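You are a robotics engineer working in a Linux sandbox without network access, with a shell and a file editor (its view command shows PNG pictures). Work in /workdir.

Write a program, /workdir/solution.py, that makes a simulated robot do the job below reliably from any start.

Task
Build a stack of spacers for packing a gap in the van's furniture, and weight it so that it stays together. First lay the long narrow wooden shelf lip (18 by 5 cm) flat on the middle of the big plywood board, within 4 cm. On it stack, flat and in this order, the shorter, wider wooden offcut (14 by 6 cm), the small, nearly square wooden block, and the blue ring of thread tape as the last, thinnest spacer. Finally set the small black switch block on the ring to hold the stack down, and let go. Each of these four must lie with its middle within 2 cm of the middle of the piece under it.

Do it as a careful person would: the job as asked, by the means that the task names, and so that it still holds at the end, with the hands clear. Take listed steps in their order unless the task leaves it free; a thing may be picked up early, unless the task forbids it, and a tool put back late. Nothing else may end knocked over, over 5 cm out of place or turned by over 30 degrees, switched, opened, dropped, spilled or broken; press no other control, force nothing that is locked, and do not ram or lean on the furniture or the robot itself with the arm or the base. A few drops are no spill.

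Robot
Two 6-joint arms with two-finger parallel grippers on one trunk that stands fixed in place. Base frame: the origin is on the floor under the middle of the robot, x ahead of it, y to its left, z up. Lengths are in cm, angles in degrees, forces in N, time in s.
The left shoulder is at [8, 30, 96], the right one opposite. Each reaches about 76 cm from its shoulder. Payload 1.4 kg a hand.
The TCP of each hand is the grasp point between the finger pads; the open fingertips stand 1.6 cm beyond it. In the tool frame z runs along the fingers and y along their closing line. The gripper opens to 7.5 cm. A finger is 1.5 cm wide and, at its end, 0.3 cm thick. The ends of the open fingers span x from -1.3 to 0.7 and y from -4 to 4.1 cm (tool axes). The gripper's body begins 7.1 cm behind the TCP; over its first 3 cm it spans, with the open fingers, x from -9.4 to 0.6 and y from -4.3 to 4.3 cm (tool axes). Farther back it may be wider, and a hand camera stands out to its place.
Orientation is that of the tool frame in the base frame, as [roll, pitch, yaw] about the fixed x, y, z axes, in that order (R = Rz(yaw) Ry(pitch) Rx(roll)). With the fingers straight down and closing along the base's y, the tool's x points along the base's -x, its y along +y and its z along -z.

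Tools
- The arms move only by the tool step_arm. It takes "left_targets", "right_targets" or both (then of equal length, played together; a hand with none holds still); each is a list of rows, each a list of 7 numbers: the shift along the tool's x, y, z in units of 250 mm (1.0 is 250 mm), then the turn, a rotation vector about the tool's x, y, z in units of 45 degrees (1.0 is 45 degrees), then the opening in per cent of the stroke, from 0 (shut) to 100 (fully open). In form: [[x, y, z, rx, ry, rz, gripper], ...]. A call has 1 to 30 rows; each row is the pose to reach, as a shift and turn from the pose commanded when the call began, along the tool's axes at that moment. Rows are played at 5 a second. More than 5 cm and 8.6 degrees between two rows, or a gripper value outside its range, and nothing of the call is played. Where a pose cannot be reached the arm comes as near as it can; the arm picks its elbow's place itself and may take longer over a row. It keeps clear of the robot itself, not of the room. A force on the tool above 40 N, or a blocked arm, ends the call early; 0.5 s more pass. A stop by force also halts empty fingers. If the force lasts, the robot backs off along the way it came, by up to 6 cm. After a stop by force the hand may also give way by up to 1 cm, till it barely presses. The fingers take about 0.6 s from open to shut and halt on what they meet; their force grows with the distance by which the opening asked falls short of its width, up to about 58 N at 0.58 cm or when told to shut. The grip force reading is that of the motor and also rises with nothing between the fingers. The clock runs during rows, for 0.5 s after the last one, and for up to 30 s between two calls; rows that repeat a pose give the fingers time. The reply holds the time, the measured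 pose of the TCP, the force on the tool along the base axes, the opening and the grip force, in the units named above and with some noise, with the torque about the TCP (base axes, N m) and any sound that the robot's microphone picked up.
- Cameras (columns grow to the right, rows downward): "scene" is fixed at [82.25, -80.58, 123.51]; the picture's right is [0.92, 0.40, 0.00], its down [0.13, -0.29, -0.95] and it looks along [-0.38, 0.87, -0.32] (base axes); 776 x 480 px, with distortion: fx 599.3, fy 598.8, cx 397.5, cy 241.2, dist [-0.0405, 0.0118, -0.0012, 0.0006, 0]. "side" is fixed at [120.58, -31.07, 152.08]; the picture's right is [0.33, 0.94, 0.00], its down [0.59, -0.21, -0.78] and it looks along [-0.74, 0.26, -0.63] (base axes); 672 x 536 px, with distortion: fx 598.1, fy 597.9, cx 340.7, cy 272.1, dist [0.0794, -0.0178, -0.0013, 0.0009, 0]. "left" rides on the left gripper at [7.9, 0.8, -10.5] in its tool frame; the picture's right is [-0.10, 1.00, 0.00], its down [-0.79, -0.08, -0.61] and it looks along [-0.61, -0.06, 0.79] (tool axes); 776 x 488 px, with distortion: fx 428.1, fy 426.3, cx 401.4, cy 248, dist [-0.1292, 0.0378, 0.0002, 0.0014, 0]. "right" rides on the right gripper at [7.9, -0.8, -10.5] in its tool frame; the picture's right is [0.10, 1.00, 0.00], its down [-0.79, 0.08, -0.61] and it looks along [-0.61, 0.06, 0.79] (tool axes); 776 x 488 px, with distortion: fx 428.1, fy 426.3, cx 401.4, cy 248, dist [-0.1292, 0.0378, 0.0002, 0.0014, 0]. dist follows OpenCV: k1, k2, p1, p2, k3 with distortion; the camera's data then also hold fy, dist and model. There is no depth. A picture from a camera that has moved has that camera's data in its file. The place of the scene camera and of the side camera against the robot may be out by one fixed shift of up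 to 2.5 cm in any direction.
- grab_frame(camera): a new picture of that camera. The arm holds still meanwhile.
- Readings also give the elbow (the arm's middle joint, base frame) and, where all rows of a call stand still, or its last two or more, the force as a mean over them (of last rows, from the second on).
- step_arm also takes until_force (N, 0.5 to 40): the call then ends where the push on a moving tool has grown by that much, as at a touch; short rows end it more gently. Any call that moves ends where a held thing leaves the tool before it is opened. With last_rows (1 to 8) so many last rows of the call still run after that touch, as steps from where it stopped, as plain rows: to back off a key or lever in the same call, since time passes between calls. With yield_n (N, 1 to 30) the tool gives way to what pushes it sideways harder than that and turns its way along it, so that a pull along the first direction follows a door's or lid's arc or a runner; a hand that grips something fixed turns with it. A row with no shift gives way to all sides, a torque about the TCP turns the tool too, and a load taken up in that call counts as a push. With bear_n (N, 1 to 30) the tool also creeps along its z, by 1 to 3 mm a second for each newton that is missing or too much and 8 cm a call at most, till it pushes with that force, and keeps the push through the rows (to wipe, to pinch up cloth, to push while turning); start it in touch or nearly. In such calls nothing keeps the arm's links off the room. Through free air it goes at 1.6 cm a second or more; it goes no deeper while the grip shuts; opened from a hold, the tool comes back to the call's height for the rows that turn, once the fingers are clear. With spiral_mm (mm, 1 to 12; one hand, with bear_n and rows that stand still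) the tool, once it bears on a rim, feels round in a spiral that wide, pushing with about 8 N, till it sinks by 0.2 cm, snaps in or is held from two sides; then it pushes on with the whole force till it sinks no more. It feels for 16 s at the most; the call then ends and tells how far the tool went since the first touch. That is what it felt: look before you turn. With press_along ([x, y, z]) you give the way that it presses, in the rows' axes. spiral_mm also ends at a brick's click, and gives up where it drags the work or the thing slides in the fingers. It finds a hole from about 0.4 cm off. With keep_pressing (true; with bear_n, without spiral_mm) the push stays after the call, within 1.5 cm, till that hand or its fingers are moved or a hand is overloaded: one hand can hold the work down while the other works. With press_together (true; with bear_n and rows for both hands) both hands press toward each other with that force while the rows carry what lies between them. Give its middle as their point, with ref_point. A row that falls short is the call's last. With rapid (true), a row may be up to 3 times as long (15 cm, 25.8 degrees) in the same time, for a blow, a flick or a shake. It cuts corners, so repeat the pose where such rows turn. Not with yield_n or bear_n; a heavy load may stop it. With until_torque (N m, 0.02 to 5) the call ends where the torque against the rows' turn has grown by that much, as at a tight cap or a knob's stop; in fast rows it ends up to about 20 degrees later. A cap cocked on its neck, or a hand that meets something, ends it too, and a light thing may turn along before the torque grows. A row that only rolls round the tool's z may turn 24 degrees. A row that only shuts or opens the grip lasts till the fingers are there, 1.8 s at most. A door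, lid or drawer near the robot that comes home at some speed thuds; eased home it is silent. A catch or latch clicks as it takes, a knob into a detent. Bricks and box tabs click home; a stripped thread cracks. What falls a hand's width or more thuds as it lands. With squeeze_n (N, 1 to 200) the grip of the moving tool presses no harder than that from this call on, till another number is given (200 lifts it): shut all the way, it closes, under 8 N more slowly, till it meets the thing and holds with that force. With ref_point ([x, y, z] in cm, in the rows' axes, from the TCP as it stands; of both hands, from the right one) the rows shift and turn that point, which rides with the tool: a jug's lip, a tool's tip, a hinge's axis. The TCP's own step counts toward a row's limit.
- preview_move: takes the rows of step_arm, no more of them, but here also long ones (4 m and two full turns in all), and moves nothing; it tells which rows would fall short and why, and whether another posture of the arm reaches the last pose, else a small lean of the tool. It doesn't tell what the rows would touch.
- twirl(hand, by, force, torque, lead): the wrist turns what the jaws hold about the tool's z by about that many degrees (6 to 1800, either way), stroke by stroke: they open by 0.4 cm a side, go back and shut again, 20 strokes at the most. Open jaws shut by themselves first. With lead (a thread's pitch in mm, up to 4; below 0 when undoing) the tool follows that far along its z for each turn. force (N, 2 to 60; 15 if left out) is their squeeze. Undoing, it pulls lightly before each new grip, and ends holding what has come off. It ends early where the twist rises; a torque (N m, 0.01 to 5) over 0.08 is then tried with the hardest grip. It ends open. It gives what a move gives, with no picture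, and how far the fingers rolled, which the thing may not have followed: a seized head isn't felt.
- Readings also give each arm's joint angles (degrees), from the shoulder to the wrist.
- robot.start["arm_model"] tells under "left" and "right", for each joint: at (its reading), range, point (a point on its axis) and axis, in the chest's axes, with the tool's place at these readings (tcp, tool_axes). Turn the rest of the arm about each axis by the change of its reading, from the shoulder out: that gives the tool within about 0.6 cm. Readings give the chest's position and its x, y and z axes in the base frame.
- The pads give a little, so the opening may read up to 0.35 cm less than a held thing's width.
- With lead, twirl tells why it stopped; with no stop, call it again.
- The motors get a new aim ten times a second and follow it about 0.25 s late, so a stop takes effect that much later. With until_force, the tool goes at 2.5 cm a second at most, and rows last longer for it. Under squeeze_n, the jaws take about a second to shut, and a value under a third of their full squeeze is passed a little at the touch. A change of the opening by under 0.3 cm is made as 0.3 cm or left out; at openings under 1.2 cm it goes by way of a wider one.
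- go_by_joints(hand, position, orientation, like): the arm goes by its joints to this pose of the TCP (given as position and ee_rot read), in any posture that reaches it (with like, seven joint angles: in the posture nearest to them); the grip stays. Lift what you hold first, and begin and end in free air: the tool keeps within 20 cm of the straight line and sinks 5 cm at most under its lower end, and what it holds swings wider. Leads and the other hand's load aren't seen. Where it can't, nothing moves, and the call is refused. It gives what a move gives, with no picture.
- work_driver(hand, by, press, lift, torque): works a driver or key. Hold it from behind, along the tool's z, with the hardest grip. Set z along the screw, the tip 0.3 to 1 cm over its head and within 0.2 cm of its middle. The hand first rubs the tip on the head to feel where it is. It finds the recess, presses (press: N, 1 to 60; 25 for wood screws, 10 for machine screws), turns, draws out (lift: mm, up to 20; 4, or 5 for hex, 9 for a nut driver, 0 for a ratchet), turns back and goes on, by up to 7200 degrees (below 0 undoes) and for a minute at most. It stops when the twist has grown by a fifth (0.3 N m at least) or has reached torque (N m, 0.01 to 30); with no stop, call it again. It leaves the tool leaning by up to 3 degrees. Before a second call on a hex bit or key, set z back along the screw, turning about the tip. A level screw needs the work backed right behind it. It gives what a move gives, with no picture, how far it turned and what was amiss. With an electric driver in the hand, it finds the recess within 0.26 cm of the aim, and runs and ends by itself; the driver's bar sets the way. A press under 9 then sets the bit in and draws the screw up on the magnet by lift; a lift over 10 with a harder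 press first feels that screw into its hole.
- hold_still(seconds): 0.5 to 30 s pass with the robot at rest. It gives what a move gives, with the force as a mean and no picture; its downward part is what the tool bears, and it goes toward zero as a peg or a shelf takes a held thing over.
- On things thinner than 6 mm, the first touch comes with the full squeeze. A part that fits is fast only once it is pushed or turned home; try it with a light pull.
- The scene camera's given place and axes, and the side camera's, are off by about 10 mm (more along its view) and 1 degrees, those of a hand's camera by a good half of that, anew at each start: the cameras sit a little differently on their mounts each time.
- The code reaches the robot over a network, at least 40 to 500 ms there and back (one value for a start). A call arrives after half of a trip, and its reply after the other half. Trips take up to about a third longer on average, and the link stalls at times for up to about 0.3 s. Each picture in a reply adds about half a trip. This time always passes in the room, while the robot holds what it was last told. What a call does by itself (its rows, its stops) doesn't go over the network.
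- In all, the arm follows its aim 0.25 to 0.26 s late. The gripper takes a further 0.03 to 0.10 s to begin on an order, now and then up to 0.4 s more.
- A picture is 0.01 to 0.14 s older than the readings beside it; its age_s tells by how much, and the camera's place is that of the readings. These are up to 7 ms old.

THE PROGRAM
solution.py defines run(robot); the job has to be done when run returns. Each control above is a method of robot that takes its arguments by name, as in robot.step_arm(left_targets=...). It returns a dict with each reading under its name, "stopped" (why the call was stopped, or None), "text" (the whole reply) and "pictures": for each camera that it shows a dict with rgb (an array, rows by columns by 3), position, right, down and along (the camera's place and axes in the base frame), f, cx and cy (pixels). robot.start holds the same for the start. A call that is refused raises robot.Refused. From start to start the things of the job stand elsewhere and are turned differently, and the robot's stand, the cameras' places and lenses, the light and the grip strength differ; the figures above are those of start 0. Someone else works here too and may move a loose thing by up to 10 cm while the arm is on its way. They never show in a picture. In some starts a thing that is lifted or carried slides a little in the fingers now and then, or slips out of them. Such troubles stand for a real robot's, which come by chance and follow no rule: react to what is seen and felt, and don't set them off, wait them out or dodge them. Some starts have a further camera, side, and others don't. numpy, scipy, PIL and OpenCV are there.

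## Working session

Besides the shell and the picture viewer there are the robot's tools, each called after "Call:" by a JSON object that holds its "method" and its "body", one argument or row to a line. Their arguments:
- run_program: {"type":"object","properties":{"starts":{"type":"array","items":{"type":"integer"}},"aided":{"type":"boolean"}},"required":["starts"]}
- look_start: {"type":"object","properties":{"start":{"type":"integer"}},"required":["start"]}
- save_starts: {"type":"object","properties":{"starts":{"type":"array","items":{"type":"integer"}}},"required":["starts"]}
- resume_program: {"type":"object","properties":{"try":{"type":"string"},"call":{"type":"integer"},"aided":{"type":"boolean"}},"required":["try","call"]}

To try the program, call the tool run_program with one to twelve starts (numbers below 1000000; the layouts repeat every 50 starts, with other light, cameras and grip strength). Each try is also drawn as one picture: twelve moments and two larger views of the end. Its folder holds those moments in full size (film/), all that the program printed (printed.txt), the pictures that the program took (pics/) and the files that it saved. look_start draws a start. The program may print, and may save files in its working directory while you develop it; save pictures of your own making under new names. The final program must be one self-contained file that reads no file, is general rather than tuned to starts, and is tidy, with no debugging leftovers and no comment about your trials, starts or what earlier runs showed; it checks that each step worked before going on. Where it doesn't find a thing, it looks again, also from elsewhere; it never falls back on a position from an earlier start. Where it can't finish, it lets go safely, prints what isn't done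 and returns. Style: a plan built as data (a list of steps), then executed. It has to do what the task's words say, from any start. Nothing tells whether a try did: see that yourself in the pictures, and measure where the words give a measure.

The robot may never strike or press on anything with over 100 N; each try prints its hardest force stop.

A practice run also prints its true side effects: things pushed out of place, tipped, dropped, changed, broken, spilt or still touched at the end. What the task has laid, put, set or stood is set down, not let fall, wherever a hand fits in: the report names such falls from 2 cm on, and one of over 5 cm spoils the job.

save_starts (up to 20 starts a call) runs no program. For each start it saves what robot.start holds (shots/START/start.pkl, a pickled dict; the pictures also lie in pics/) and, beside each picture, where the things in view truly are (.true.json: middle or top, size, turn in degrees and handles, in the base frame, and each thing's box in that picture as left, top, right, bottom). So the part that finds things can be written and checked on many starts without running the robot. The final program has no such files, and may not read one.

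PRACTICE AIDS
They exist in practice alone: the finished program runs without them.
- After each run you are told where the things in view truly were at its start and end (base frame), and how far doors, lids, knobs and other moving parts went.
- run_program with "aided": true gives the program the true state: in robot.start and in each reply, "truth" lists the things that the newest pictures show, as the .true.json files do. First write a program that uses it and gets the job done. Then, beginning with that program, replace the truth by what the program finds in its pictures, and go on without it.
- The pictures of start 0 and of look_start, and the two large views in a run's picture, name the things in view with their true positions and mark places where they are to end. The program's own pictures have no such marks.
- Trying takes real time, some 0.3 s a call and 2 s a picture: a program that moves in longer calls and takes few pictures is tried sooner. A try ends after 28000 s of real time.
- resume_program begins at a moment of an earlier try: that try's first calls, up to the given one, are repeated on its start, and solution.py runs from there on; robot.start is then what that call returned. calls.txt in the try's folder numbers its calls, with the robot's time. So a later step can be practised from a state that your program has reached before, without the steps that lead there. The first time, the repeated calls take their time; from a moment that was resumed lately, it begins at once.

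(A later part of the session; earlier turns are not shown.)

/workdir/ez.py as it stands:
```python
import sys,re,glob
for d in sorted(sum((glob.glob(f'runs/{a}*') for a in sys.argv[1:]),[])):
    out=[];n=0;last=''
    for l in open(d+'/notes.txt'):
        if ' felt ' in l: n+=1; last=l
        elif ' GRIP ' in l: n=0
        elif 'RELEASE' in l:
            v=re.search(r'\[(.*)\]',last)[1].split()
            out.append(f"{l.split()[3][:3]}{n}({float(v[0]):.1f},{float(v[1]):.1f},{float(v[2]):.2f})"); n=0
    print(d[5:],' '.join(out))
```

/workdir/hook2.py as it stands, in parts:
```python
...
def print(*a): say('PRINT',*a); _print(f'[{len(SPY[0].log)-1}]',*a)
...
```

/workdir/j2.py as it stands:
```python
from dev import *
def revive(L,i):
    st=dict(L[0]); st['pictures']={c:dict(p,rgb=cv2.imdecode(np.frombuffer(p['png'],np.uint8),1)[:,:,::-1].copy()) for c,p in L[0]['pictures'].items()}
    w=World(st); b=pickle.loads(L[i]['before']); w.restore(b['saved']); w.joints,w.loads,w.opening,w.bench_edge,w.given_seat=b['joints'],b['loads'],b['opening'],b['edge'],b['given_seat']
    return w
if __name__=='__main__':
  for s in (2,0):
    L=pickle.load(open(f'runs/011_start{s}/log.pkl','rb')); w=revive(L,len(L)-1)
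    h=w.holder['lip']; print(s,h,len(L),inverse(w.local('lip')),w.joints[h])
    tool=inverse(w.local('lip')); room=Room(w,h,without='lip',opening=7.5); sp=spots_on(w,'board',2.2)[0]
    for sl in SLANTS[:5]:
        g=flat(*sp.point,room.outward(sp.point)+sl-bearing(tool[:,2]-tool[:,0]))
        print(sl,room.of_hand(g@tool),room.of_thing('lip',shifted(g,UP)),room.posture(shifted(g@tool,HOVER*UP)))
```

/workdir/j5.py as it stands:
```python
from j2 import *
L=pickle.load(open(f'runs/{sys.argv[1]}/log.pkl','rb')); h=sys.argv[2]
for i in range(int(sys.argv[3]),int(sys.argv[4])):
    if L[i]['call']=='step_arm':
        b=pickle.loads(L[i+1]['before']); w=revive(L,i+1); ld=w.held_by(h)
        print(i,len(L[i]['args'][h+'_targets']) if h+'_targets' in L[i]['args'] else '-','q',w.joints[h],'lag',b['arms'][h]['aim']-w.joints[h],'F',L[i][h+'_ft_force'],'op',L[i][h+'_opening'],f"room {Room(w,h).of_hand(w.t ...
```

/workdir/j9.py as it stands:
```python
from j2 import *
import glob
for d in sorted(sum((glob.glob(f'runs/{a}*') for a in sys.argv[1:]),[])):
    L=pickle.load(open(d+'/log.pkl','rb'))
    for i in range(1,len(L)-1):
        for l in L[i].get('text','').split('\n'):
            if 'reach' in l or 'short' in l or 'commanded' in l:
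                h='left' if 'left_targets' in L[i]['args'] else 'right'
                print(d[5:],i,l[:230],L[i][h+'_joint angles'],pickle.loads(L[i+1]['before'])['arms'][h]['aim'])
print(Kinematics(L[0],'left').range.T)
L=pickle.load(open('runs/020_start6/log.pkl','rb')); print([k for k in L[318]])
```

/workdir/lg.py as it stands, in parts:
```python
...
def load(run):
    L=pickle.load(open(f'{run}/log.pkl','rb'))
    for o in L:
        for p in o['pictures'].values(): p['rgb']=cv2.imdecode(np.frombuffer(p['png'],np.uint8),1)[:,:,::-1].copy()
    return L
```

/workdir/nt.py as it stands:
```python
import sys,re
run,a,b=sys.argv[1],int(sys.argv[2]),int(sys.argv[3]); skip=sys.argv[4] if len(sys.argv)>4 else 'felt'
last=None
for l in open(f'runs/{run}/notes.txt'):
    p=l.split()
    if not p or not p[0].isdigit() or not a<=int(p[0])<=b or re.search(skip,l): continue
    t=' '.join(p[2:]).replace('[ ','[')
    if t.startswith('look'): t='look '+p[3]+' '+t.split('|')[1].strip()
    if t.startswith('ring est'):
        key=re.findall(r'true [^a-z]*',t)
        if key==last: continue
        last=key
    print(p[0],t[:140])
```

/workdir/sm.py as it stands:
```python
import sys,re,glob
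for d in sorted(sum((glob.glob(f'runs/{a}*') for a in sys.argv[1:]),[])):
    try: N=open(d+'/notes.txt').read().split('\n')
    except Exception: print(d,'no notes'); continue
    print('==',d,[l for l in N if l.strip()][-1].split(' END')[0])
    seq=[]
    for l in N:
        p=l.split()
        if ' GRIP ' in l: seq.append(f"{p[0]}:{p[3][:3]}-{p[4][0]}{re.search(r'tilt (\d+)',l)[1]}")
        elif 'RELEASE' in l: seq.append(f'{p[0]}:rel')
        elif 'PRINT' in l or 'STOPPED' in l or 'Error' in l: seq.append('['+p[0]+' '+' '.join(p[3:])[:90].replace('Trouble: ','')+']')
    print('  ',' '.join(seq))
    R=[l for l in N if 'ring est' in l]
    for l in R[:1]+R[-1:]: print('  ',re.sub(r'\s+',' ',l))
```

Call:
{"method": "run_program", "body": {
  "starts": [6,10,11,12,13,14,15,16],
  "aided": true
}}

```text
start 6: the program ran to its end; ended at 487 s after 251 calls; force stops 0; side effects: none; picture: runs/021_start6/film.png
truly, at the start (base frame, cm): shelf lip middle [65.2, 40.3, 90.9], turned 69.0 degrees; plywood offcut middle [65.7, 3.2, 90.9], turned 42.0 degrees; bamboo offcut middle [61.5, -27.9, 90.9], turned 180.0 degrees; mounting block middle [53.0, -7.0, 90.9], turned 90.0 degrees; thread tape middle [53.0, 5.0, 90.8], turned 90.0 degrees; switch block middle [53.0, 17.0, 91.5], turned 90.0 degrees; first pronged nut middle [53.0, -7.0, 92.5], slid to 0.0 (shut 0.0, open 0.8); pliers drawer middle [68.8, -52.8, 76.5], slid to 0.0 (shut 0.0, open 36.8); relays drawer middle [68.5, -4.3, 74.8], slid to 0.0 (shut 0.0, open 36.8); wire connector middle [77.0, -7.0, 90.8], turned -60.0 degrees; wire connector middle [80.0, -11.0, 90.8], turned -100.0 degrees
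truly, at the end (base frame, cm): shelf lip middle [64.1, 3.3, 92.7], turned -48.0 degrees; plywood offcut middle [65.7, 3.2, 90.9], turned 42.0 degrees; bamboo offcut middle [63.7, 3.2, 94.6], turned -138.0 degrees; mounting block middle [63.2, 3.2, 96.5], turned 65.0 degrees; thread tape middle [63.4, 3.8, 99.2], turned 91.0 degrees; switch block middle [63.1, 2.5, 101.5], turned 64.0 degrees; first pronged nut middle [63.2, 3.2, 98.1], slid to 0.0 (shut 0.0, open 0.8); strip fuse middle [77.0, 42.0, 90.6], turned -93.0 degrees
truly, parts that move: first pronged nut slides from 0 (shut) to 8 (open) mm: 0 at the start, 0 to 0 on the way, 0 at the end; pliers drawer slides from 0 (shut) to 368 (open) mm: 0 at the start, 0 to 0 on the way, 0 at the end; relays drawer slides from 0 (shut) to 368 (open) mm: 0 at the start, 0 to 0 on the way, 0 at the end

start 10: the program ran to its end; ended at 353 s after 232 calls; force stops 0; side effects: none; picture: runs/021_start10/film.png
truly, at the start (base frame, cm): shelf lip middle [64.4, 32.1, 90.9], turned -41.0 degrees; plywood offcut middle [65.7, 3.2, 90.9], turned 42.0 degrees; bamboo offcut middle [63.4, -21.4, 90.9], turned 180.0 degrees; mounting block middle [53.0, -7.0, 90.9], turned 90.0 degrees; thread tape middle [53.0, 5.0, 90.8], turned 90.0 degrees; switch block middle [53.0, 17.0, 91.5], turned 90.0 degrees; first pronged nut middle [53.0, -7.0, 92.5], slid to 0.0 (shut 0.0, open 0.8); pliers drawer middle [68.8, -52.8, 76.5], slid to 0.0 (shut 0.0, open 36.8); strip fuse middle [77.0, 42.0, 90.6], turned -93.0 degrees; insulating tape middle [77.0, 14.0, 90.9], turned -90.0 degrees; relays drawer middle [68.5, -4.3, 74.8], slid to 0.0 (shut 0.0, open 36.8); test probe middle [81.5, 29.5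, 90.5], turned 180.0 degrees; strip fuse middle [81.0, 42.0, 90.6], turned -93.0 degrees; test probe middle [81.5, 22.5, 90.5], turned -180.0 degrees; wire connector middle [77.0, -7.0, 90.8], turned -60.0 degrees; main bench second door middle [51.9, 44.2, 48.4], turned to 0.0 degrees (shut 0.0, open 105.0)
truly, at the end (base frame, cm): shelf lip middle [64.0, 3.4, 92.7], turned -13.0 degrees; plywood offcut middle [65.7, 3.2, 90.9], turned 42.0 degrees; bamboo offcut middle [63.4, 3.3, 94.6], turned -138.0 degrees; mounting block middle [63.0, 3.1, 96.5], turned 65.0 degrees; thread tape middle [63.5, 3.8, 99.2], turned 91.0 degrees; switch block middle [63.1, 2.3, 101.5], turned 64.0 degrees; first pronged nut middle [63.0, 3.1, 98.1], slid to 0.0 (shut 0.0, open 0.8); strip fuse middle [77.0, 42.0, 90.6], turned -93.0 degrees
truly, parts that move: first pronged nut slides from 0 (shut) to 8 (open) mm: 0 at the start, 0 to 0 on the way, 0 at the end; pliers drawer slides from 0 (shut) to 368 (open) mm: 0 at the start, 0 to 0 on the way, 0 at the end; relays drawer slides from 0 (shut) to 368 (open) mm: 0 at the start, 0 to 0 on the way, 0 at the end; main bench second door turns from 0 (shut) to 105 (open) degrees: 0 at the start, 0 to 0 on the way, 0 at the end; boxes drawer slides from 0 (shut) to 368 (open) mm: 0 at the start, 0 to 0 on the way, 0 at the end
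[120] Trouble: the fingers don't get round the small block

start 11: the program ran to its end; ended at 432 s after 217 calls; force stops 0; side effects: none; picture: runs/021_start11/film.png
truly, at the start (base frame, cm): shelf lip middle [56.9, 29.8, 90.9], turned -86.0 degrees; plywood offcut middle [60.7, -1.8, 90.9], turned 42.0 degrees; bamboo offcut middle [55.9, -36.0, 90.9], turned 180.0 degrees; mounting block middle [48.0, -12.0, 90.9], turned 90.0 degrees; thread tape middle [48.0, 0.0, 90.8], turned 90.0 degrees; switch block middle [48.0, 12.0, 91.5], turned 90.0 degrees; first pronged nut middle [48.0, -12.0, 92.5], slid to 0.0 (shut 0.0, open 0.8); relays drawer middle [63.5, -9.3, 74.8], slid to 0.0 (shut 0.0, open 36.8); strip fuse middle [72.0, 37.0, 90.6], turned -93.0 degrees; main bench second door middle [46.9, 39.2, 48.4], turned to 0.0 degrees (shut 0.0, open 105.0)
truly, at the end (base frame, cm): shelf lip middle [59.8, -1.4, 92.7], turned -56.0 degrees; plywood offcut middle [60.7, -1.8, 90.9], turned 42.0 degrees; bamboo offcut middle [59.6, -1.3, 94.6], turned -139.0 degrees; mounting block middle [59.5, -1.1, 96.5], turned 29.0 degrees; thread tape middle [59.6, -0.5, 99.2], turned 93.0 degrees; switch block middle [59.5, -1.7, 101.5], turned 118.0 degrees; strip fuse middle [72.0, 37.0, 90.6], turned -93.0 degrees; strip fuse middle [76.0, 37.0, 90.6], turned -93.0 degrees; first pronged nut middle [59.5, -1.1, 98.1], slid to 0.0 (shut 0.0, open 0.8); wire connector middle [72.0, -12.0, 90.8], turned -60.0 degrees; test probe middle [76.5, 24.5, 90.5], turned 180.0 degrees; pliers drawer middle [63.8, -57.8, 76.5], slid to 0.0 (shut 0.0, open 36.8)
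truly, parts that move: first pronged nut slides from 0 (shut) to 8 (open) mm: 0 at the start, 0 to 0 on the way, 0 at the end; relays drawer slides from 0 (shut) to 368 (open) mm: 0 at the start, 0 to 0 on the way, 0 at the end; main bench second door turns from 0 (shut) to 105 (open) degrees: 0 at the start, 0 to 0 on the way, 0 at the end; pliers drawer slides from 0 (shut) to 368 (open) mm: 0 at the start, 0 to 0 on the way, 0 at the end
[20] Trouble: the shelf lip has been moved

start 12: the program ran to its end; ended at 353 s after 213 calls; force stops 0; side effects: none; picture: runs/021_start12/film.png
truly, at the start (base frame, cm): shelf lip middle [52.1, 38.6, 90.9], turned 127.0 degrees; plywood offcut middle [65.7, 3.2, 90.9], turned 42.0 degrees; bamboo offcut middle [61.8, -22.0, 90.9], turned 180.0 degrees; mounting block middle [53.0, -7.0, 90.9], turned 90.0 degrees; thread tape middle [53.0, 5.0, 90.8], turned 90.0 degrees; switch block middle [53.0, 17.0, 91.5], turned 90.0 degrees; first pronged nut middle [53.0, -7.0, 92.5], slid to 0.0 (shut 0.0, open 0.8); pliers drawer middle [68.8, -52.8, 76.5], slid to 0.0 (shut 0.0, open 36.8); relays drawer middle [68.5, -4.3, 74.8], slid to 0.0 (shut 0.0, open 36.8); wire connector middle [77.0, -7.0, 90.8], turned -60.0 degrees; wire connector middle [80.0, -11.0, 90.8], turned -100.0 degrees
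truly, at the end (base frame, cm): shelf lip middle [64.1, 3.2, 92.7], turned 155.0 degrees; plywood offcut middle [65.7, 3.2, 90.9], turned 42.0 degrees; bamboo offcut middle [63.5, 3.2, 94.6], turned -138.0 degrees; mounting block middle [62.8, 3.3, 96.5], turned 64.0 degrees; thread tape middle [63.3, 3.9, 99.2], turned 94.0 degrees; switch block middle [62.7, 2.7, 101.5], turned 64.0 degrees; first pronged nut middle [62.8, 3.3, 98.1], slid to 0.0 (shut 0.0, open 0.8); strip fuse middle [77.0, 42.0, 90.6], turned -93.0 degrees
truly, parts that move: first pronged nut slides from 0 (shut) to 8 (open) mm: 0 at the start, 0 to 0 on the way, 0 at the end; pliers drawer slides from 0 (shut) to 368 (open) mm: 0 at the start, 0 to 0 on the way, 0 at the end; relays drawer slides from 0 (shut) to 368 (open) mm: 0 at the start, 0 to 0 on the way, 0 at the end; boxes drawer slides from 0 (shut) to 368 (open) mm: 0 at the start, 0 to 0 on the way, 0 at the end
[20] Trouble: the shelf lip is no longer where it was

start 13: the program ran to its end; ended at 363 s after 208 calls; force stops 0; side effects: none; picture: runs/021_start13/film.png
truly, at the start (base frame, cm): shelf lip middle [57.8, 31.2, 90.9], turned -107.0 degrees; plywood offcut middle [60.7, -1.8, 90.9], turned 42.0 degrees; bamboo offcut middle [55.4, -24.4, 90.9], turned 180.0 degrees; mounting block middle [48.0, -12.0, 90.9], turned 90.0 degrees; thread tape middle [48.0, 0.0, 90.8], turned 90.0 degrees; switch block middle [48.0, 12.0, 91.5], turned 90.0 degrees; first pronged nut middle [48.0, -12.0, 92.5], slid to 0.0 (shut 0.0, open 0.8); relays drawer middle [63.5, -9.3, 74.8], slid to 0.0 (shut 0.0, open 36.8); strip fuse middle [72.0, 37.0, 90.6], turned -93.0 degrees; main bench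 second door middle [46.9, 39.2, 48.4], turned to 0.0 degrees (shut 0.0, open 105.0)
truly, at the end (base frame, cm): shelf lip middle [60.2, -1.9, 92.7], turned 125.0 degrees; plywood offcut middle [60.7, -1.8, 90.9], turned 42.0 degrees; bamboo offcut middle [60.0, -1.7, 94.6], turned -140.0 degrees; mounting block middle [59.9, -1.6, 96.5], turned 28.0 degrees; thread tape middle [60.1, -0.7, 99.2], turned 85.0 degrees; switch block middle [59.8, -2.1, 101.5], turned 59.0 degrees; strip fuse middle [72.0, 37.0, 90.6], turned -93.0 degrees; strip fuse middle [76.0, 37.0, 90.6], turned -93.0 degrees; first pronged nut middle [59.9, -1.6, 98.1], slid to 0.0 (shut 0.0, open 0.8); test probe middle [76.5, 24.5, 90.5], turned 180.0 degrees; wire connector middle [72.0, -12.0, 90.8], turned -60.0 degrees
truly, parts that move: first pronged nut slides from 0 (shut) to 8 (open) mm: 0 at the start, 0 to 0 on the way, 0 at the end; relays drawer slides from 0 (shut) to 368 (open) mm: 0 at the start, 0 to 0 on the way, 0 at the end; main bench second door turns from 0 (shut) to 105 (open) degrees: 0 at the start, 0 to 0 on the way, 0 at the end; pliers drawer slides from 0 (shut) to 368 (open) mm: 0 at the start, 0 to 0 on the way, 0 at the end

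start 14: the program ran to its end; ended at 331 s after 189 calls; force stops 0; side effects: none; picture: runs/021_start14/film.png
truly, at the start (base frame, cm): shelf lip middle [51.7, 34.8, 90.9], turned 50.0 degrees; plywood offcut middle [60.7, 3.2, 90.9], turned 42.0 degrees; bamboo offcut middle [52.8, -24.5, 90.9], turned 180.0 degrees; mounting block middle [48.0, -7.0, 90.9], turned 90.0 degrees; thread tape middle [48.0, 5.0, 90.8], turned 90.0 degrees; switch block middle [48.0, 17.0, 91.5], turned 90.0 degrees; first pronged nut middle [48.0, -7.0, 92.5], slid to 0.0 (shut 0.0, open 0.8); pliers drawer middle [63.8, -52.8, 76.5], slid to 0.0 (shut 0.0, open 36.8); relays drawer middle [63.5, -4.3, 74.8], slid to 0.0 (shut 0.0, open 36.8); strip fuse middle [72.0, 42.0, 90.6], turned -93.0 degrees
truly, at the end (base frame, cm): shelf lip middle [60.8, 3.3, 92.7], turned -50.0 degrees; plywood offcut middle [60.7, 3.2, 90.9], turned 42.0 degrees; bamboo offcut middle [60.5, 3.1, 94.6], turned -148.0 degrees; mounting block middle [60.6, 3.5, 96.5], turned 32.0 degrees; thread tape middle [60.8, 4.1, 99.2], turned 95.0 degrees; switch block middle [60.4, 3.0, 101.5], turned 63.0 degrees; strip fuse middle [72.0, 42.0, 90.6], turned -93.0 degrees; first pronged nut middle [60.6, 3.5, 98.1], slid to 0.0 (shut 0.0, open 0.8); strip fuse middle [76.0, 42.0, 90.6], turned -93.0 degrees; pliers drawer middle [63.8, -52.8, 76.5], slid to 0.0 (shut 0.0, open 36.8); puck light middle [73.0, -55.0, 90.8], turned -90.0 degrees; test probe middle [76.5, 29.5, 90.5], turned 180.0 degrees; insulating tape middle [72.0, 14.0, 90.9], turned -90.0 degrees
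truly, parts that move: first pronged nut slides from 0 (shut) to 8 (open) mm: 0 at the start, 0 to 0 on the way, 0 at the end; pliers drawer slides from 0 (shut) to 368 (open) mm: 0 at the start, 0 to 0 on the way, 0 at the end; relays drawer slides from 0 (shut) to 368 (open) mm: 0 at the start, 0 to 0 on the way, 0 at the end; boxes drawer slides from 0 (shut) to 368 (open) mm: 0 at the start, 0 to 0 on the way, 0 at the end
[20] Trouble: the shelf lip is no longer where it was

start 15: the program ran to its end; ended at 314 s after 195 calls; force stops 0; side effects: none; picture: runs/021_start15/film.png
truly, at the start (base frame, cm): shelf lip middle [54.3, 34.9, 90.9], turned -68.0 degrees; plywood offcut middle [55.7, -1.8, 90.9], turned 42.0 degrees; bamboo offcut middle [53.7, -29.2, 90.9], turned 180.0 degrees; mounting block middle [43.0, -12.0, 90.9], turned 90.0 degrees; thread tape middle [43.0, 0.0, 90.8], turned 90.0 degrees; switch block middle [43.0, 12.0, 91.5], turned 90.0 degrees; first pronged nut middle [43.0, -12.0, 92.5], slid to 0.0 (shut 0.0, open 0.8); battery lead middle [66.5, 65.1, 90.9], turned -90.0 degrees; relays drawer middle [58.5, -9.3, 74.8], slid to 0.0 (shut 0.0, open 36.8); strip fuse middle [67.0, 37.0, 90.6], turned -93.0 degrees; battery lead middle [70.5, 65.1, 90.9], turned -90.0 degrees; wire connector middle [67.0, -12.0, 90.8], turned -60.0 degrees; pliers drawer middle [58.8, -57.8, 76.5], slid to 0.0 (shut 0.0, open 36.8); strip fuse middle [71.0, 37.0, 90.6], turned -93.0 degrees; wire connector middle [70.0, -16.0, 90.8], turned -100.0 degrees; battery lead middle [74.5, 65.1, 90.9], turned -90.0 degrees
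truly, at the end (base frame, cm): shelf lip middle [56.4, -1.5, 92.7], turned -57.0 degrees; plywood offcut middle [55.7, -1.8, 90.9], turned 42.0 degrees; bamboo offcut middle [56.4, -1.6, 94.6], turned -150.0 degrees; mounting block middle [56.4, -1.5, 96.5], turned 30.0 degrees; thread tape middle [56.6, -1.0, 99.2], turned 94.0 degrees; switch block middle [56.6, -2.0, 101.5], turned 57.0 degrees; strip fuse middle [67.0, 37.0, 90.6], turned -93.0 degrees; strip fuse middle [71.0, 37.0, 90.6], turned -93.0 degrees; first pronged nut middle [56.4, -1.5, 98.1], slid to 0.0 (shut 0.0, open 0.8); test probe middle [71.5, 24.5, 90.5], turned 180.0 degrees; cable lug middle [75.0, 34.9, 90.7], turned -75.0 degrees; wire connector middle [67.0, -12.0, 90.8], turned -60.0 degrees; wire connector middle [70.0, -16.0, 90.8], turned -100.0 degrees; puck light middle [68.0, -60.0, 90.8], turned -90.0 degrees; pliers drawer middle [58.8, -57.8, 76.5], slid to 0.0 (shut 0.0, open 36.8); test probe middle [71.5, 17.5, 90.5], turned -180.0 degrees
truly, parts that move: first pronged nut slides from 0 (shut) to 8 (open) mm: 0 at the start, 0 to 0 on the way, 0 at the end; relays drawer slides from 0 (shut) to 368 (open) mm: 0 at the start, 0 to 0 on the way, 0 at the end; pliers drawer slides from 0 (shut) to 368 (open) mm: 0 at the start, 0 to 0 on the way, 0 at the end

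start 16: the program ran to its end; ended at 389 s after 187 calls; force stops 0; side effects: none; picture: runs/021_start16/film.png
truly, at the start (base frame, cm): shelf lip middle [52.9, 26.9, 90.9], turned -69.0 degrees; plywood offcut middle [55.7, -6.8, 90.9], turned 42.0 degrees; bamboo offcut middle [46.7, -32.9, 90.9], turned 180.0 degrees; mounting block middle [43.0, -17.0, 90.9], turned 90.0 degrees; thread tape middle [43.0, -5.0, 90.8], turned 90.0 degrees; switch block middle [43.0, 7.0, 91.5], turned 90.0 degrees; first pronged nut middle [43.0, -17.0, 92.5], slid to 0.0 (shut 0.0, open 0.8); relays drawer middle [58.5, -14.3, 74.8], slid to 0.0 (shut 0.0, open 36.8); strip fuse middle [67.0, 32.0, 90.6], turned -93.0 degrees; wire connector middle [67.0, -17.0, 90.8], turned -60.0 degrees; wire connector middle [70.0, -21.0, 90.8], turned -100.0 degrees; strip fuse middle [71.0, 32.0, 90.6], turned -93.0 degrees; main bench second door middle [41.9, 34.2, 48.4], turned to 0.0 degrees (shut 0.0, open 105.0); test probe middle [71.5, 19.5, 90.5], turned 180.0 degrees; cable lug middle [75.0, 29.9, 90.7], turned -75.0 degrees; pliers drawer middle [58.8, -62.8, 76.5], slid to 0.0 (shut 0.0, open 36.8)
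truly, at the end (base frame, cm): shelf lip middle [56.5, -6.5, 92.7], turned -60.0 degrees; plywood offcut middle [55.7, -6.8, 90.9], turned 42.0 degrees; bamboo offcut middle [56.6, -6.6, 94.6], turned -154.0 degrees; mounting block middle [56.8, -6.5, 96.5], turned 25.0 degrees; thread tape middle [57.1, -5.8, 99.2], turned 84.0 degrees; switch block middle [57.1, -7.0, 101.5], turned 114.0 degrees; strip fuse middle [67.0, 32.0, 90.6], turned -93.0 degrees; first pronged nut middle [56.8, -6.5, 98.1], slid to 0.0 (shut 0.0, open 0.8); strip fuse middle [71.0, 32.0, 90.6], turned -93.0 degrees; wire connector middle [67.0, -17.0, 90.8], turned -60.0 degrees; wire connector middle [70.0, -21.0, 90.8], turned -100.0 degrees; battery lead middle [66.5, 60.1, 90.9], turned -90.0 degrees; cable lug middle [75.0, 29.9, 90.7], turned -75.0 degrees; test probe middle [71.5, 19.5, 90.5], turned 180.0 degrees; relays drawer middle [58.5, -14.3, 74.8], slid to 0.0 (shut 0.0, open 36.8); battery lead middle [70.5, 60.1, 90.9], turned -90.0 degrees
truly, parts that move: first pronged nut slides from 0 (shut) to 8 (open) mm: 0 at the start, 0 to 0 on the way, 0 at the end; relays drawer slides from 0 (shut) to 368 (open) mm: 0 at the start, 0 to 0 on the way, 0 at the end; main bench second door turns from 0 (shut) to 105 (open) degrees: 0 at the start, 0 to 0 on the way, 0 at the end; pliers drawer slides from 0 (shut) to 368 (open) mm: 0 at the start, 0 to 0 on the way, 0 at the end
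```

```bash
cd /workdir; python3 sm.py 021_; python3 ez.py 021_; OMP_NUM_THREADS=1 python3 j9.py 021_ | cut -c1-250 | head -5; python3 nt.py 021_start10 88 135 xxx | cut -c1-140
```

```text
== runs/021_start10 232 353s
   14:lip-l46 45:rel 49:off-r49 84:rel 88:blo-l52 [120 the fingers don't get round the small block] 121:blo-l52 165:rel 169:rin-l55 194:rel 198:swi-l58 225:rel
   198 301s ring est [0.22 0.79] 18 true [0.4 0.8] 18
   229 346s ring est [0.42 0.67] 0 true [0.5 0.7] 0 switch est [ 0.07 -0.8 ] true [ 0.1 -0.8] 1
== runs/021_start11 217 432s
   [20 the shelf lip has been moved] 52:lip-l39 82:rel 86:off-r46 109:rel 113:blo-r46 139:rel 143:rin-l55 172:rel 176:swi-r55 210:rel
   176 357s ring est [0.04 0.75] 18 true [0.2 0.7] 18
   214 424s ring est [0.2 0.61] 1 true [0.1 0.6] 0 switch est [ 0.02 -0.58] true [ 0. -0.6] 0
== runs/021_start12 213 352s
   14:lip-l39 [20 the shelf lip is no longer where it was] 23:lip-l46 52:rel 56:off-r49 84:rel 88:blo-l49 134:rel 138:rin-l52 174:rel 178:swi-l55 206:rel
   178 298s ring est [0.36 0.81] 18 true [0.6 0.7] 18
   210 345s ring est [0.48 0.5 ] 0 true [0.5 0.6] 0 switch est [-0.03 -0.74] true [-0.1 -0.6] 0
== runs/021_start13 208 363s
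   30:lip-l39 65:rel 69:off-r46 101:rel 116:blo-r49 140:rel 144:rin-r55 169:rel 173:swi-l58 202:rel
   173 309s ring est [0.17 0.94] 17 true [0.3 1. ] 17
   206 357s ring est [0.08 0.99] 0 true [0.2 0.9] 0 switch est [-0.04 -0.5 ] true [-0.1 -0.5] 1
== runs/021_start14 189 331s
   14:lip-l43 [20 the shelf lip is no longer where it was] 24:lip-l34 52:rel 56:off-r49 82:rel 86:blo-r46 118:rel 122:rin-l52 151:rel 155:swi-l55 183:rel
   155 279s ring est [0.09 0.81] 18 true [0.2 0.8] 18
   187 325s ring est [0.06 0.58] 1 true [0.2 0.6] 0 switch est [-0.08 -0.63] true [-0.2 -0.5] 0
== runs/021_start15 195 314s
   32:lip-l43 58:rel 62:off-r43 90:rel 94:blo-r43 123:rel 127:rin-l46 155:rel 159:swi-l52 189:rel
   159 260s ring est [0.11 0.75] 18 true [0.2 0.7] 18
   193 308s ring est [0.11 0.6 ] 0 true [0.2 0.5] 0 switch est [ 0.2 -0.46] true [ 0.2 -0.5] 0
== runs/021_start16 187 389s
   14:lip-l43 44:rel 48:off-r43 73:rel 99:blo-r39 127:rel 131:rin-r43 154:rel 158:swi-r43 181:rel
   158 334s ring est [0.3 0.76] 18 true [0.4 0.8] 18
   185 383s ring est [0.17 0.65] 0 true [0.3 0.7] 0 switch est [ 0.27 -0.57] true [ 0.3 -0.5] 0
== runs/021_start6 251 487s
   73:lip-l39 107:rel 111:off-r49 138:rel 142:blo-l52 183:rel 187:rin-l55 212:rel 216:swi-l58 245:rel
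   216 434s ring est [0.14 0.84] 18 true [0.2 0.7] 18
   249 481s ring est [0.15 0.61] 1 true [0.2 0.6] 0 switch est [-0.03 -0.68] true [-0.1 -0.7] 0
021_start10 lip3(-0.1,-0.0,0.10) off11(-0.0,-0.0,0.21) blo3(0.1,-0.1,0.09) rin3(0.1,0.0,0.01) swi4(0.1,-0.2,0.03)
021_start11 lip3(0.1,0.1,0.10) off3(0.2,0.1,0.04) blo3(0.1,0.1,0.10) rin7(-0.0,0.0,0.05) swi9(-0.1,0.0,0.10)
021_start12 lip3(-0.1,-0.0,0.16) off3(-0.0,-0.0,0.09) blo6(0.1,0.0,0.05) rin13(0.1,0.1,0.22) swi5(-0.1,0.0,0.05)
021_start13 lip5(0.1,-0.3,0.12) off5(0.1,0.2,0.08) blo3(0.1,0.1,0.06) rin3(0.1,0.1,-0.00) swi4(0.2,0.1,0.15)
021_start14 lip4(0.2,-0.2,0.07) off3(0.1,-0.1,0.06) blo8(0.1,0.2,0.13) rin5(-0.1,-0.1,0.14) swi4(0.0,-0.0,0.14)
021_start15 lip3(0.1,-0.1,0.10) off3(-0.1,-0.1,0.09) blo5(-0.0,0.0,0.12) rin3(0.1,-0.0,0.09) swi8(0.2,0.2,0.03)
021_start16 lip4(0.2,-0.0,0.07) off3(0.1,-0.0,0.05) blo9(0.1,0.2,0.10) rin3(0.1,-0.0,0.04) swi3(0.2,-0.0,-0.01)
021_start6 lip5(0.0,-0.1,0.12) off3(0.1,-0.1,0.09) blo3(0.1,-0.0,0.09) rin3(0.1,0.0,-0.05) swi4(0.3,-0.1,-0.05)
021_start12 175 left hand out of reach, approached as far as the arm can: row 1 (row 1: the arm can't take that pose from this posture; short by 0.0 cm and 4.0 degrees) [25.2, 42.0, 0.0, 54.6, 27.6, 90.9, 0.4] [25.16 41.97 54.73 27.59 90.86  0.31]
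[[-148.  -88.    2.  -88.    2. -118.]
 [ 173.  118.  175.   88.  178.  118.]]
['stopped', 'text', 'time', 'left_position', 'left_ee_rot', 'left_ft_force', 'left_mean force', 'left_wrist_torque', 'left_opening', 'left_grip_force', 'left_joint angles', 'left_elbow', 'left hand out of reach, approached as far as the arm can', 'ri
88 look r off=29/31 lip=33/36
88 GRIP block left at [52.88 -7.01 90. ] yaw 90 hd -0 tilt 52 short 0.7 edge 46.8
93 look l blo=35/38 N35/38
96 look l blo=42/49 N46/49
99 look l blo=58/63 N58/63
102 look l blo=57/64 N59/64
106 look l blo=60/64 N60/64
110 look l blo=59/66 N60/66
115 look l blo=59/65 N59/66
120 look l blo=58/66 N58/66
120 PRINT Trouble: the fingers don't get round the small block
121 GRIP block left at [52.96 -6.99 90. ] yaw 90 hd -0 tilt 52 short 0.7 edge 46.8
124 look l blo=29/39 N35/39
127 look l blo=18/49 N40/48
130 look l blo=39/44 N39/44
134 look l blo=38/46 N40/46
```

View /workdir/runs/021_start10/film.png

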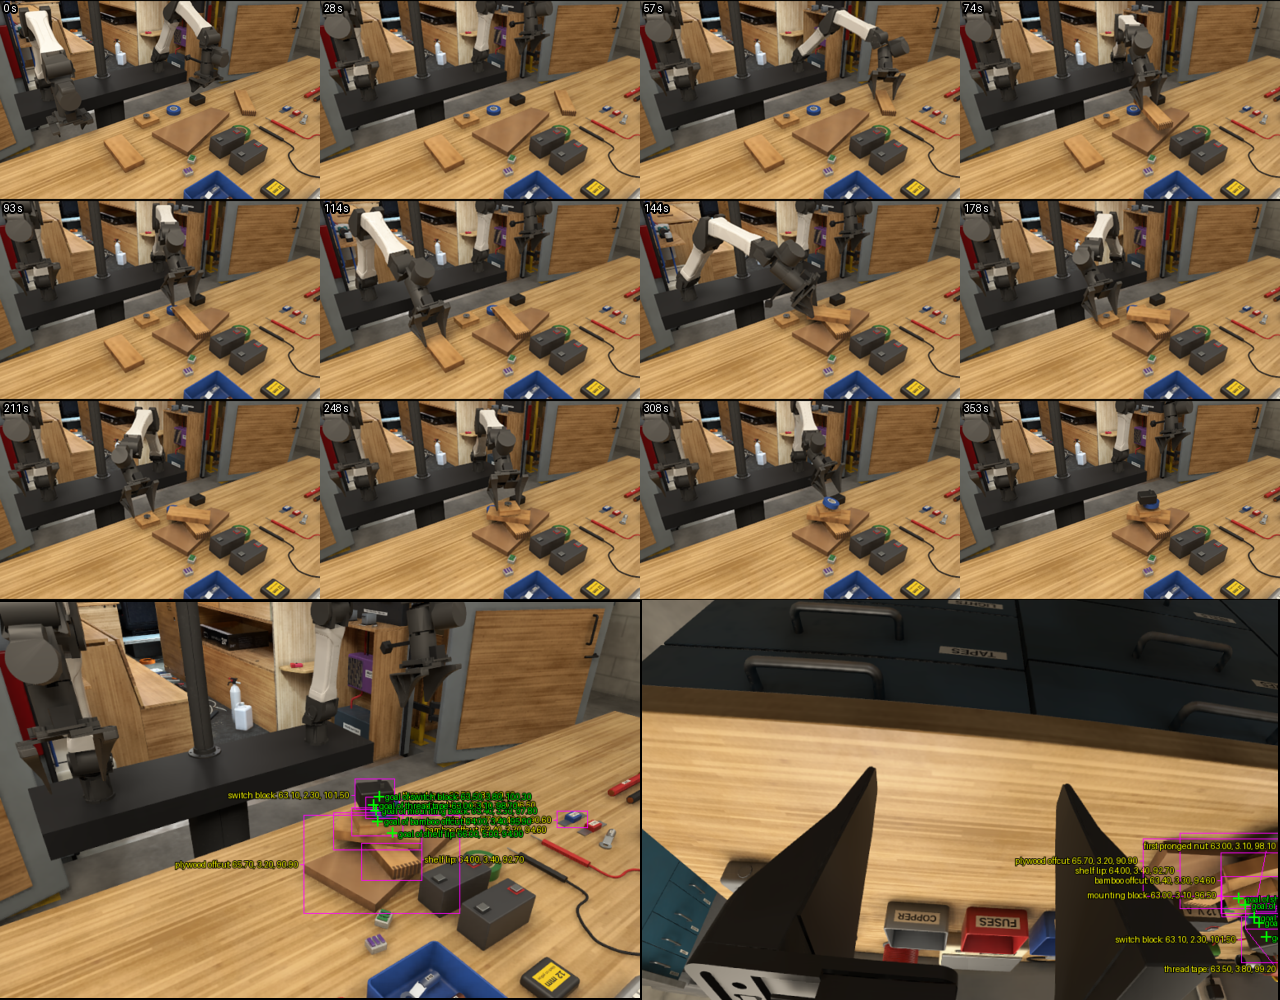

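```bash
cd /workdir; OMP_NUM_THREADS=1 python3 j5.py 021_start12 left 166 186; python3 - <<'E'
import pickle
L=pickle.load(open('/workdir/runs/021_start12/log.pkl','rb'))
for i in (173,174,175,176): print(i,L[i]['call'],str(L[i]['args'])[:400])
print([ (t['name'],t.get('centre')) for t in (L[-3].get('truth') or L[-4]['truth'])][:30])
E
```

```text
166 4 q [25.27 42.28 54.53 26.89 91.14  0.43] lag [-0.08  0.55  0.55  1.46 -0.55 -0.12] F [5.6, -2.5, 3.9] op 5.3 room 0.04 [62.52  4.07 99.83]
167 5 q [25.19 42.3  54.49 27.   90.86  0.44] lag [ 0.    0.53  0.59  1.66 -0.24 -0.14] F [-0.1, 0.5, 2.0] op 5.3 room 0.02 [62.5   4.09 99.81]
168 5 q [25.26 42.26 54.59 27.05 90.83  0.42] lag [-0.06  0.57  0.49  1.9  -0.43 -0.12] F [-3.6, 1.5, -0.2] op 5.3 room -0.02 [62.43  4.04 99.78]
169 4 q [25.19 42.22 54.63 27.15 90.87  0.38] lag [ 0.01  0.61  0.45  1.95  0.33 -0.08] F [-9.8, 4.3, -2.7] op 5.3 room -0.03 [62.44  4.14 99.76]
170 4 q [25.26 42.18 54.63 27.18 90.77  0.31] lag [-0.07  0.65  0.44  2.08 -0.39 -0.01] F [1.2, -1.5, 3.6] op 5.3 room -0.00 [62.38  4.06 99.79]
171 4 q [25.24 42.12 54.55 27.63 90.93  0.36] lag [-0.05  0.71  0.53  1.78  0.24 -0.06] F [-6.4, 4.1, -1.8] op 5.3 room -0.01 [62.3   4.17 99.8 ]
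172 3 q [25.23 42.1  54.63 27.47 90.92  0.35] lag [-0.03  1.09  0.45  1.94  0.25 -0.05] F [6.1, -3.1, 5.2] op 5.3 room 0.00 [62.34  4.17 99.81]
173 3 q [25.2  42.12 54.67 27.41 90.9   0.34] lag [-0.    1.12  0.41  2.    0.28 -0.03] F [1.7, -0.7, 4.6] op 5.3 room -0.02 [62.36  4.19 99.78]
175 3 q [25.16 41.97 54.73 27.59 90.86  0.31] lag [0. 0. 0. 0. 0. 0.] F [-2.4, 0.9, -1.1] op 5.88 room 0.17 [62.31  4.32 99.98]
176 3 q [25.17 42.01 54.65 27.64 90.96  0.38] lag [-0.02 -0.04  0.08 -0.05 -0.1  -0.07] F [2.2, -1.3, 0.7] op 7.48 room 0.18 [62.32  4.32 99.98]
177 9 q [25.19 32.37 63.87 29.15 90.87  0.4 ] lag [-0.04 -1.05  0.46  0.35 -0.01 -0.09] F [5.9, -2.5, 2.4] op 7.48 room 2.87 [ 58.77   5.92 102.53]
179 8 q [ 25.37  -2.28 123.65   2.56 110.84  15.35] lag [-0.22 -0.85  0.41 -0.51  0.58  0.39] F [3.7, -2.2, 0.8] op 7.48 room 3.93 [46.14 16.87 96.67]
180 2 q [ 25.34  -1.57 124.14   3.26 111.19  15.6 ] lag [-0.27  0.51 -0.07  0.69  0.3   0.17] F [-2.1, 0.0, 0.5] op 7.48 room 3.79 [45.79 17.16 95.68]
182 7 q [ 22.65   7.19 120.82  -3.84 109.09  14.09] lag [-0.19  0.39 -0.45 -0.76 -0.27 -0.52] F [-3.8, 1.0, -1.2] op 7.48 room 0.98 [49.65 17.03 93.66]
183 2 q [ 22.87   6.63 121.28  -4.84 109.46  13.74] lag [-0.12 -0.95  0.05  0.29  0.12 -0.22] F [4.6, -1.8, -2.5] op 7.48 room 0.91 [49.71 16.96 94.06]
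185 7 q [ 21.27  13.54 117.87  -8.26 107.87  12.8 ] lag [-0.26  0.54 -0.97  0.34 -0.2  -0.27] F [-4.6, 0.8, -0.6] op 7.48 room 0.61 [52.26 16.94 91.94]
173 step_arm {'left_targets': [[-0.001906114952159328, 2.386212405227184e-05, -0.0016607679594471847, 7.120068156096155e-06, -0.001349833296554245, -2.756649878992456e-05, 0.0], [0.0017174069814154791, -2.1437643959103525e-05, 0.0014933089867727744, -6.409548199419316e-06, 0.001215131847850756, 2.4815605526237057e-05, 0.0], [0.0017174069814154791, -2.1437643959103525e-05, 0.0014933089867727744, -6.409548199419
174 grab_frame {'camera': 'left'}
175 step_arm {'left_targets': [[0.0, 0.0, 0.0, 0.0, 0.0, 0.0, 78.66666666666667], [0.0, 0.0, 0.0, 0.0, 0.0, 0.0, 78.66666666666667], [0.0, 0.0, 0.0, 0.0, 0.0, 0.0, 78.66666666666667]], 'squeeze_n': 200}
176 step_arm {'left_targets': [[-0.08218628636023198, -0.0019934780876666026, -0.029322744319307717, 1.6901816948059118e-06, 1.8549184414959843e-06, -1.834582628867823e-06, 100.0], [-0.08218628636023198, -0.0019934780876666026, -0.029322744319307717, 1.6901816948059118e-06, 1.8549184414959843e-06, -1.834582628867823e-06, 100.0], [-0.08218628636023198, -0.0019934780876666026, -0.029322744319307717, 1.6901816948
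[('shelf lip', [64.1, 3.2, 92.7]), ('plywood offcut', [65.7, 3.2, 90.9]), ('bamboo offcut', [63.5, 3.2, 94.6]), ('mounting block', [62.8, 3.3, 96.5]), ('thread tape', [63.3, 3.9, 99.2]), ('switch block', [62.7, 2.7, 101.5]), ('first pronged nut', [62.8, 3.3, 98.1]), ('test battery', [79.0, 5.0, 92.7]), ('insulating tape', [77.0, 14.0, 90.9]), ('wire connector', [77.0, -7.0, 90.8]), ('wire connector', [80.0, -11.0, 90.8]), ('test battery', [86.5, 5.0, 92.7]), ('test probe', [81.5, 22.5, 90.5]), ('relays drawer', [68.5, -4.3, 74.8]), ('cable lug', [88.6, -11.6, 91.1]), ('test probe', [81.5, 29.5, 90.5])]
```

```bash
cd /workdir; python3 nt.py 021_start12 152 178 xxx | cut -c1-140; for s in 6 10 11 12 13 14 15 16; do echo $s; grep -B6 "RELEASE ring" runs/021_start$s/notes.txt | grep -E "seen|ring est" | tail -1;  grep -B9 "RELEASE ring" runs/021_start$s/notes.txt | grep -E "seen" | tail -3 | cut -c1-100; done
```

```text
152 gripped ring 5.30 of 5.38
155 look l rin=16/16
159 look l rin=15/16 blo=42/47 N42/47
159 seen ring [-0.04 -0.25 2.13] lean 0.2 true [63. 3.5] 99.9 tilt 6
162 look l rin=15/16 blo=42/48 N43/49
162 seen ring [-0.07 0.06 0.49] lean 0.3 true [63. 3.8] 98.3 tilt 6
162 felt ring [-0.07 0.06 0.49] lean 0.3
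163 felt ring [0.1 0.05 0.25] lean 0.5
164 felt ring [0.22 0.02 0.23] lean 0.3
165 felt ring [0.26 -0.04 0.24] lean 0.3
166 felt ring [0.34 -0.14 0.25] lean 0.2
167 felt ring [0.32 -0.13 0.22] lean 0.4
168 felt ring [0.25 -0.17 0.19] lean 0.4
169 felt ring [0.25 -0.07 0.17] lean 0.5
170 felt ring [0.19 -0.16 0.2 ] lean 0.5
171 felt ring [0.11 -0.04 0.2 ] lean 0.7
172 felt ring [0.15 -0.04 0.21] lean 0.6
173 felt ring [0.17 -0.02 0.18] lean 0.6
174 look l rin=10/16 S10/11 blo=39/46 N39/46
174 seen ring [0.14 0.06 0.22] lean 1.1 true [63.2 3.8] 98.3 tilt 4
174 felt ring [0.14 0.06 0.22] lean 1.1
174 RELEASE ring left
178 look l rin=21/22 blo=25/29 N26/29
178 ring est [0.36 0.81] 18 true [0.6 0.7] 18
178 GRIP switch left at [52.97 17.05 89.99] yaw 90 hd 0 tilt 55 short 0.7 edge 47.1
6
212 427s   seen ring [ 0.11  0.04 -0.05] lean 0.8  true [63.4  3.7] 98.4 tilt 1
208 423s   seen ring [-0.05 -0.05  2.26] lean 0.1  true [63.2  3.6] 100.6 tilt 2
210 424s   seen ring [-0.06  0.03  0.75] lean 0.6  true [63.2  3.7] 99.2 tilt 1
212 427s   seen ring [ 0.11  0.04 -0.05] lean 0.8  true [63.4  3.7] 98.4 tilt 1
10
194 295s   seen ring [0.09 0.04 0.01] lean 0.7  true [63.3  3.7] 98.4 tilt 1
189 289s   seen ring [ 0.08 -0.06  2.12] lean 0.2  true [63.3  3.6] 100.5 tilt 1
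192 292s   seen ring [0.01 0.03 0.45] lean 0.5  true [63.2  3.7] 98.8 tilt 1
194 295s   seen ring [0.09 0.04 0.01] lean 0.7  true [63.3  3.7] 98.4 tilt 1
11
172 351s   seen ring [-0.04  0.01  0.05] lean 0.7  true [59.6 -0.6] 98.4 tilt 1
170 348s   seen ring [-0.05  0.02  0.33] lean 0.6  true [59.6 -0.6] 98.7 tilt 1
172 351s   seen ring [-0.04  0.01  0.05] lean 0.7  true [59.6 -0.6] 98.4 tilt 1
12
174 292s   seen ring [0.14 0.06 0.22] lean 1.1  true [63.2  3.8] 98.3 tilt 4
174 292s   seen ring [0.14 0.06 0.22] lean 1.1  true [63.2  3.8] 98.3 tilt 4
13
169 304s   seen ring [ 0.06  0.06 -0.  ] lean 0.9  true [60.1 -0.8] 98.4 tilt 1
164 298s   seen ring [-0.11 -0.03  2.21] lean 0.2  true [60.  -0.9] 100.6 tilt 0
167 301s   seen ring [-0.03  0.02  0.81] lean 0.4  true [60.  -0.9] 99.2 tilt 0
169 304s   seen ring [ 0.06  0.06 -0.  ] lean 0.9  true [60.1 -0.8] 98.4 tilt 1
14
151 273s   seen ring [-0.06 -0.08  0.14] lean 0.9  true [60.7  4.1] 98.6 tilt 1
147 268s   seen ring [-0.04 -0.08  0.65] lean 0.3  true [60.7  4.1] 99.0 tilt 1
151 273s   seen ring [-0.06 -0.08  0.14] lean 0.9  true [60.7  4.1] 98.6 tilt 1
15
155 255s   seen ring [ 0.08 -0.04  0.09] lean 0.5  true [56.6 -1. ] 98.5 tilt 0
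151 251s   seen ring [-0.05 -0.07  0.37] lean 0.5  true [56.5 -1.1] 98.7 tilt 0
153 253s   seen ring [ 0.02 -0.    0.62] lean 0.1  true [56.6 -1. ] 99.0 tilt 0
155 255s   seen ring [ 0.08 -0.04  0.09] lean 0.5  true [56.6 -1. ] 98.5 tilt 0
16
154 327s   seen ring [ 0.12 -0.02  0.04] lean 0.5  true [57.  -5.9] 98.4 tilt 0
149 321s   seen ring [-0.07  0.08  2.42] lean 0.0  true [56.9 -5.7] 100.8 tilt 0
152 324s   seen ring [0.08 0.02 0.4 ] lean 0.1  true [57.  -5.8] 98.8 tilt 0
154 327s   seen ring [ 0.12 -0.02  0.04] lean 0.5  true [57.  -5.9] 98.4 tilt 0
```

```bash
cd /workdir; cat > mv.py <<'E'
import cv2,numpy as np,sys
ims=[]
sc=float(sys.argv[1]); crop=eval(sys.argv[2])
for a in sys.argv[3:]:
    r,cs=a.split(':')
    for c in cs.split(','):
        im=cv2.imread(f'runs/{r}/looks/{int(c):03d}.jpg')
        if crop: im=im[crop[1]:crop[3],crop[0]:crop[2]].copy(); cv2.putText(im,c,(3,14),0,.5,(0,255,255),1)
        ims.append(cv2.resize(im,None,fx=sc,fy=sc,interpolation=cv2.INTER_CUBIC))
n=2 if ims[0].shape[1]>450 else 3
while len(ims)%n: ims.append(np.zeros_like(ims[0]))
cv2.imwrite('v/a.png',np.vstack([np.hstack(ims[i:i+n]) for i in range(0,len(ims),n)]))
E
python3 mv.py 1.6 "(230,40,630,300)" 021_start12:151,155,162,174 021_start10:185,194 2>&1 || ls runs/021_start12/looks runs/021_start10/looks | tr '\n' ' '
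```

```text
[ WARN:0@0.009] global loadsave.cpp:275 findDecoder imread_('runs/021_start12/looks/151.jpg'): can't open/read file: check file path/integrity
Traceback (most recent call last):
  File "/workdir/mv.py", line 8, in <module>
    if crop: im=im[crop[1]:crop[3],crop[0]:crop[2]].copy(); cv2.putText(im,c,(3,14),0,.5,(0,255,255),1)
                ~~^^^^^^^^^^^^^^^^^^^^^^^^^^^^^^^^^
TypeError: 'NoneType' object is not subscriptable
runs/021_start10/looks: 003.jpg 006.jpg 009.jpg 014.jpg 019.jpg 022.jpg 025.jpg 030.jpg 034.jpg 037.jpg 040.jpg 043.jpg 045.jpg 049.jpg 054.jpg 056.jpg 059.jpg 064.jpg 068.jpg 071.jpg 074.jpg 078.jpg 082.jpg 084.jpg 088.jpg 093.jpg 096.jpg 099.jpg 102.jpg 106.jpg 110.jpg 115.jpg 120.jpg 124.jpg 127.jpg 130.jpg 134.jpg 138.jpg 141.jpg 144.jpg 148.jpg 151.jpg 156.jpg 160.jpg 163.jpg 165.jpg 169.jpg 172.jpg 175.jpg 178.jpg 183.jpg 187.jpg 189.jpg 192.jpg 194.jpg 198.jpg 201.jpg 204.jpg 207.jpg 212.jpg 216.jpg 219.jpg 222.jpg 225.jpg 229.jpg  runs/021_start12/looks: 003.jpg 006.jpg 009.jpg 014.jpg 020.jpg 023.jpg 026.jpg 029.jpg 032.jpg 037.jpg 041.jpg 044.jpg 047.jpg 050.jpg 052.jpg 056.jpg 061.jpg 064.jpg 067.jpg 072.jpg 076.jpg 079.jpg 082.jpg 084.jpg 088.jpg 093.jpg 096.jpg 099.jpg 102.jpg 106.jpg 110.jpg 114.jpg 119.jpg 123.jpg 126.jpg 129.jpg 134.jpg 138.jpg 141.jpg 144.jpg 147.jpg 150.jpg 155.jpg 159.jpg 162.jpg 174.jpg 178.jpg 181.jpg 184.jpg 187.jpg 192.jpg 196.jpg 199.jpg 202.jpg 206.jpg 210.jpg 
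```

```bash
cd /workdir; python3 mv.py 1.6 "(230,40,630,300)" 021_start12:150,155,162,174 021_start10:183,194; python3 - <<'E'
import pickle
L=pickle.load(open('/workdir/runs/021_start12/log.pkl','rb'))
for i in (147,150,155,159,162,174): print(i,[t for t in L[i]['truth'] if t['name']=='thread tape'][0])
E
```

```text
147 {'name': 'thread tape', 'centre': [53.0, 5.0, 90.8], 'size': [5.4, 5.4, 1.5], 'yaw': 90.0, 'tilt': 0, 'foot_top_z': [90.0, 91.5]}
150 {'name': 'thread tape', 'centre': [53.0, 5.0, 90.8], 'size': [5.4, 5.4, 1.5], 'yaw': 90.0, 'tilt': 0, 'foot_top_z': [90.0, 91.5]}
155 {'name': 'thread tape', 'centre': [49.4, 6.8, 94.6], 'size': [5.4, 5.4, 1.5], 'yaw': 90.0, 'tilt': 8, 'foot_top_z': [93.4, 95.9]}
159 {'name': 'thread tape', 'centre': [63.0, 3.5, 101.1], 'size': [5.4, 5.4, 1.5], 'yaw': 93.0, 'tilt': 6, 'foot_top_z': [99.9, 102.2]}
162 {'name': 'thread tape', 'centre': [63.0, 3.8, 99.4], 'size': [5.4, 5.4, 1.5], 'yaw': 93.0, 'tilt': 6, 'foot_top_z': [98.3, 100.5]}
174 {'name': 'thread tape', 'centre': [63.2, 3.8, 99.3], 'size': [5.4, 5.4, 1.5], 'yaw': 93.0, 'tilt': 4, 'foot_top_z': [98.3, 100.3]}
```

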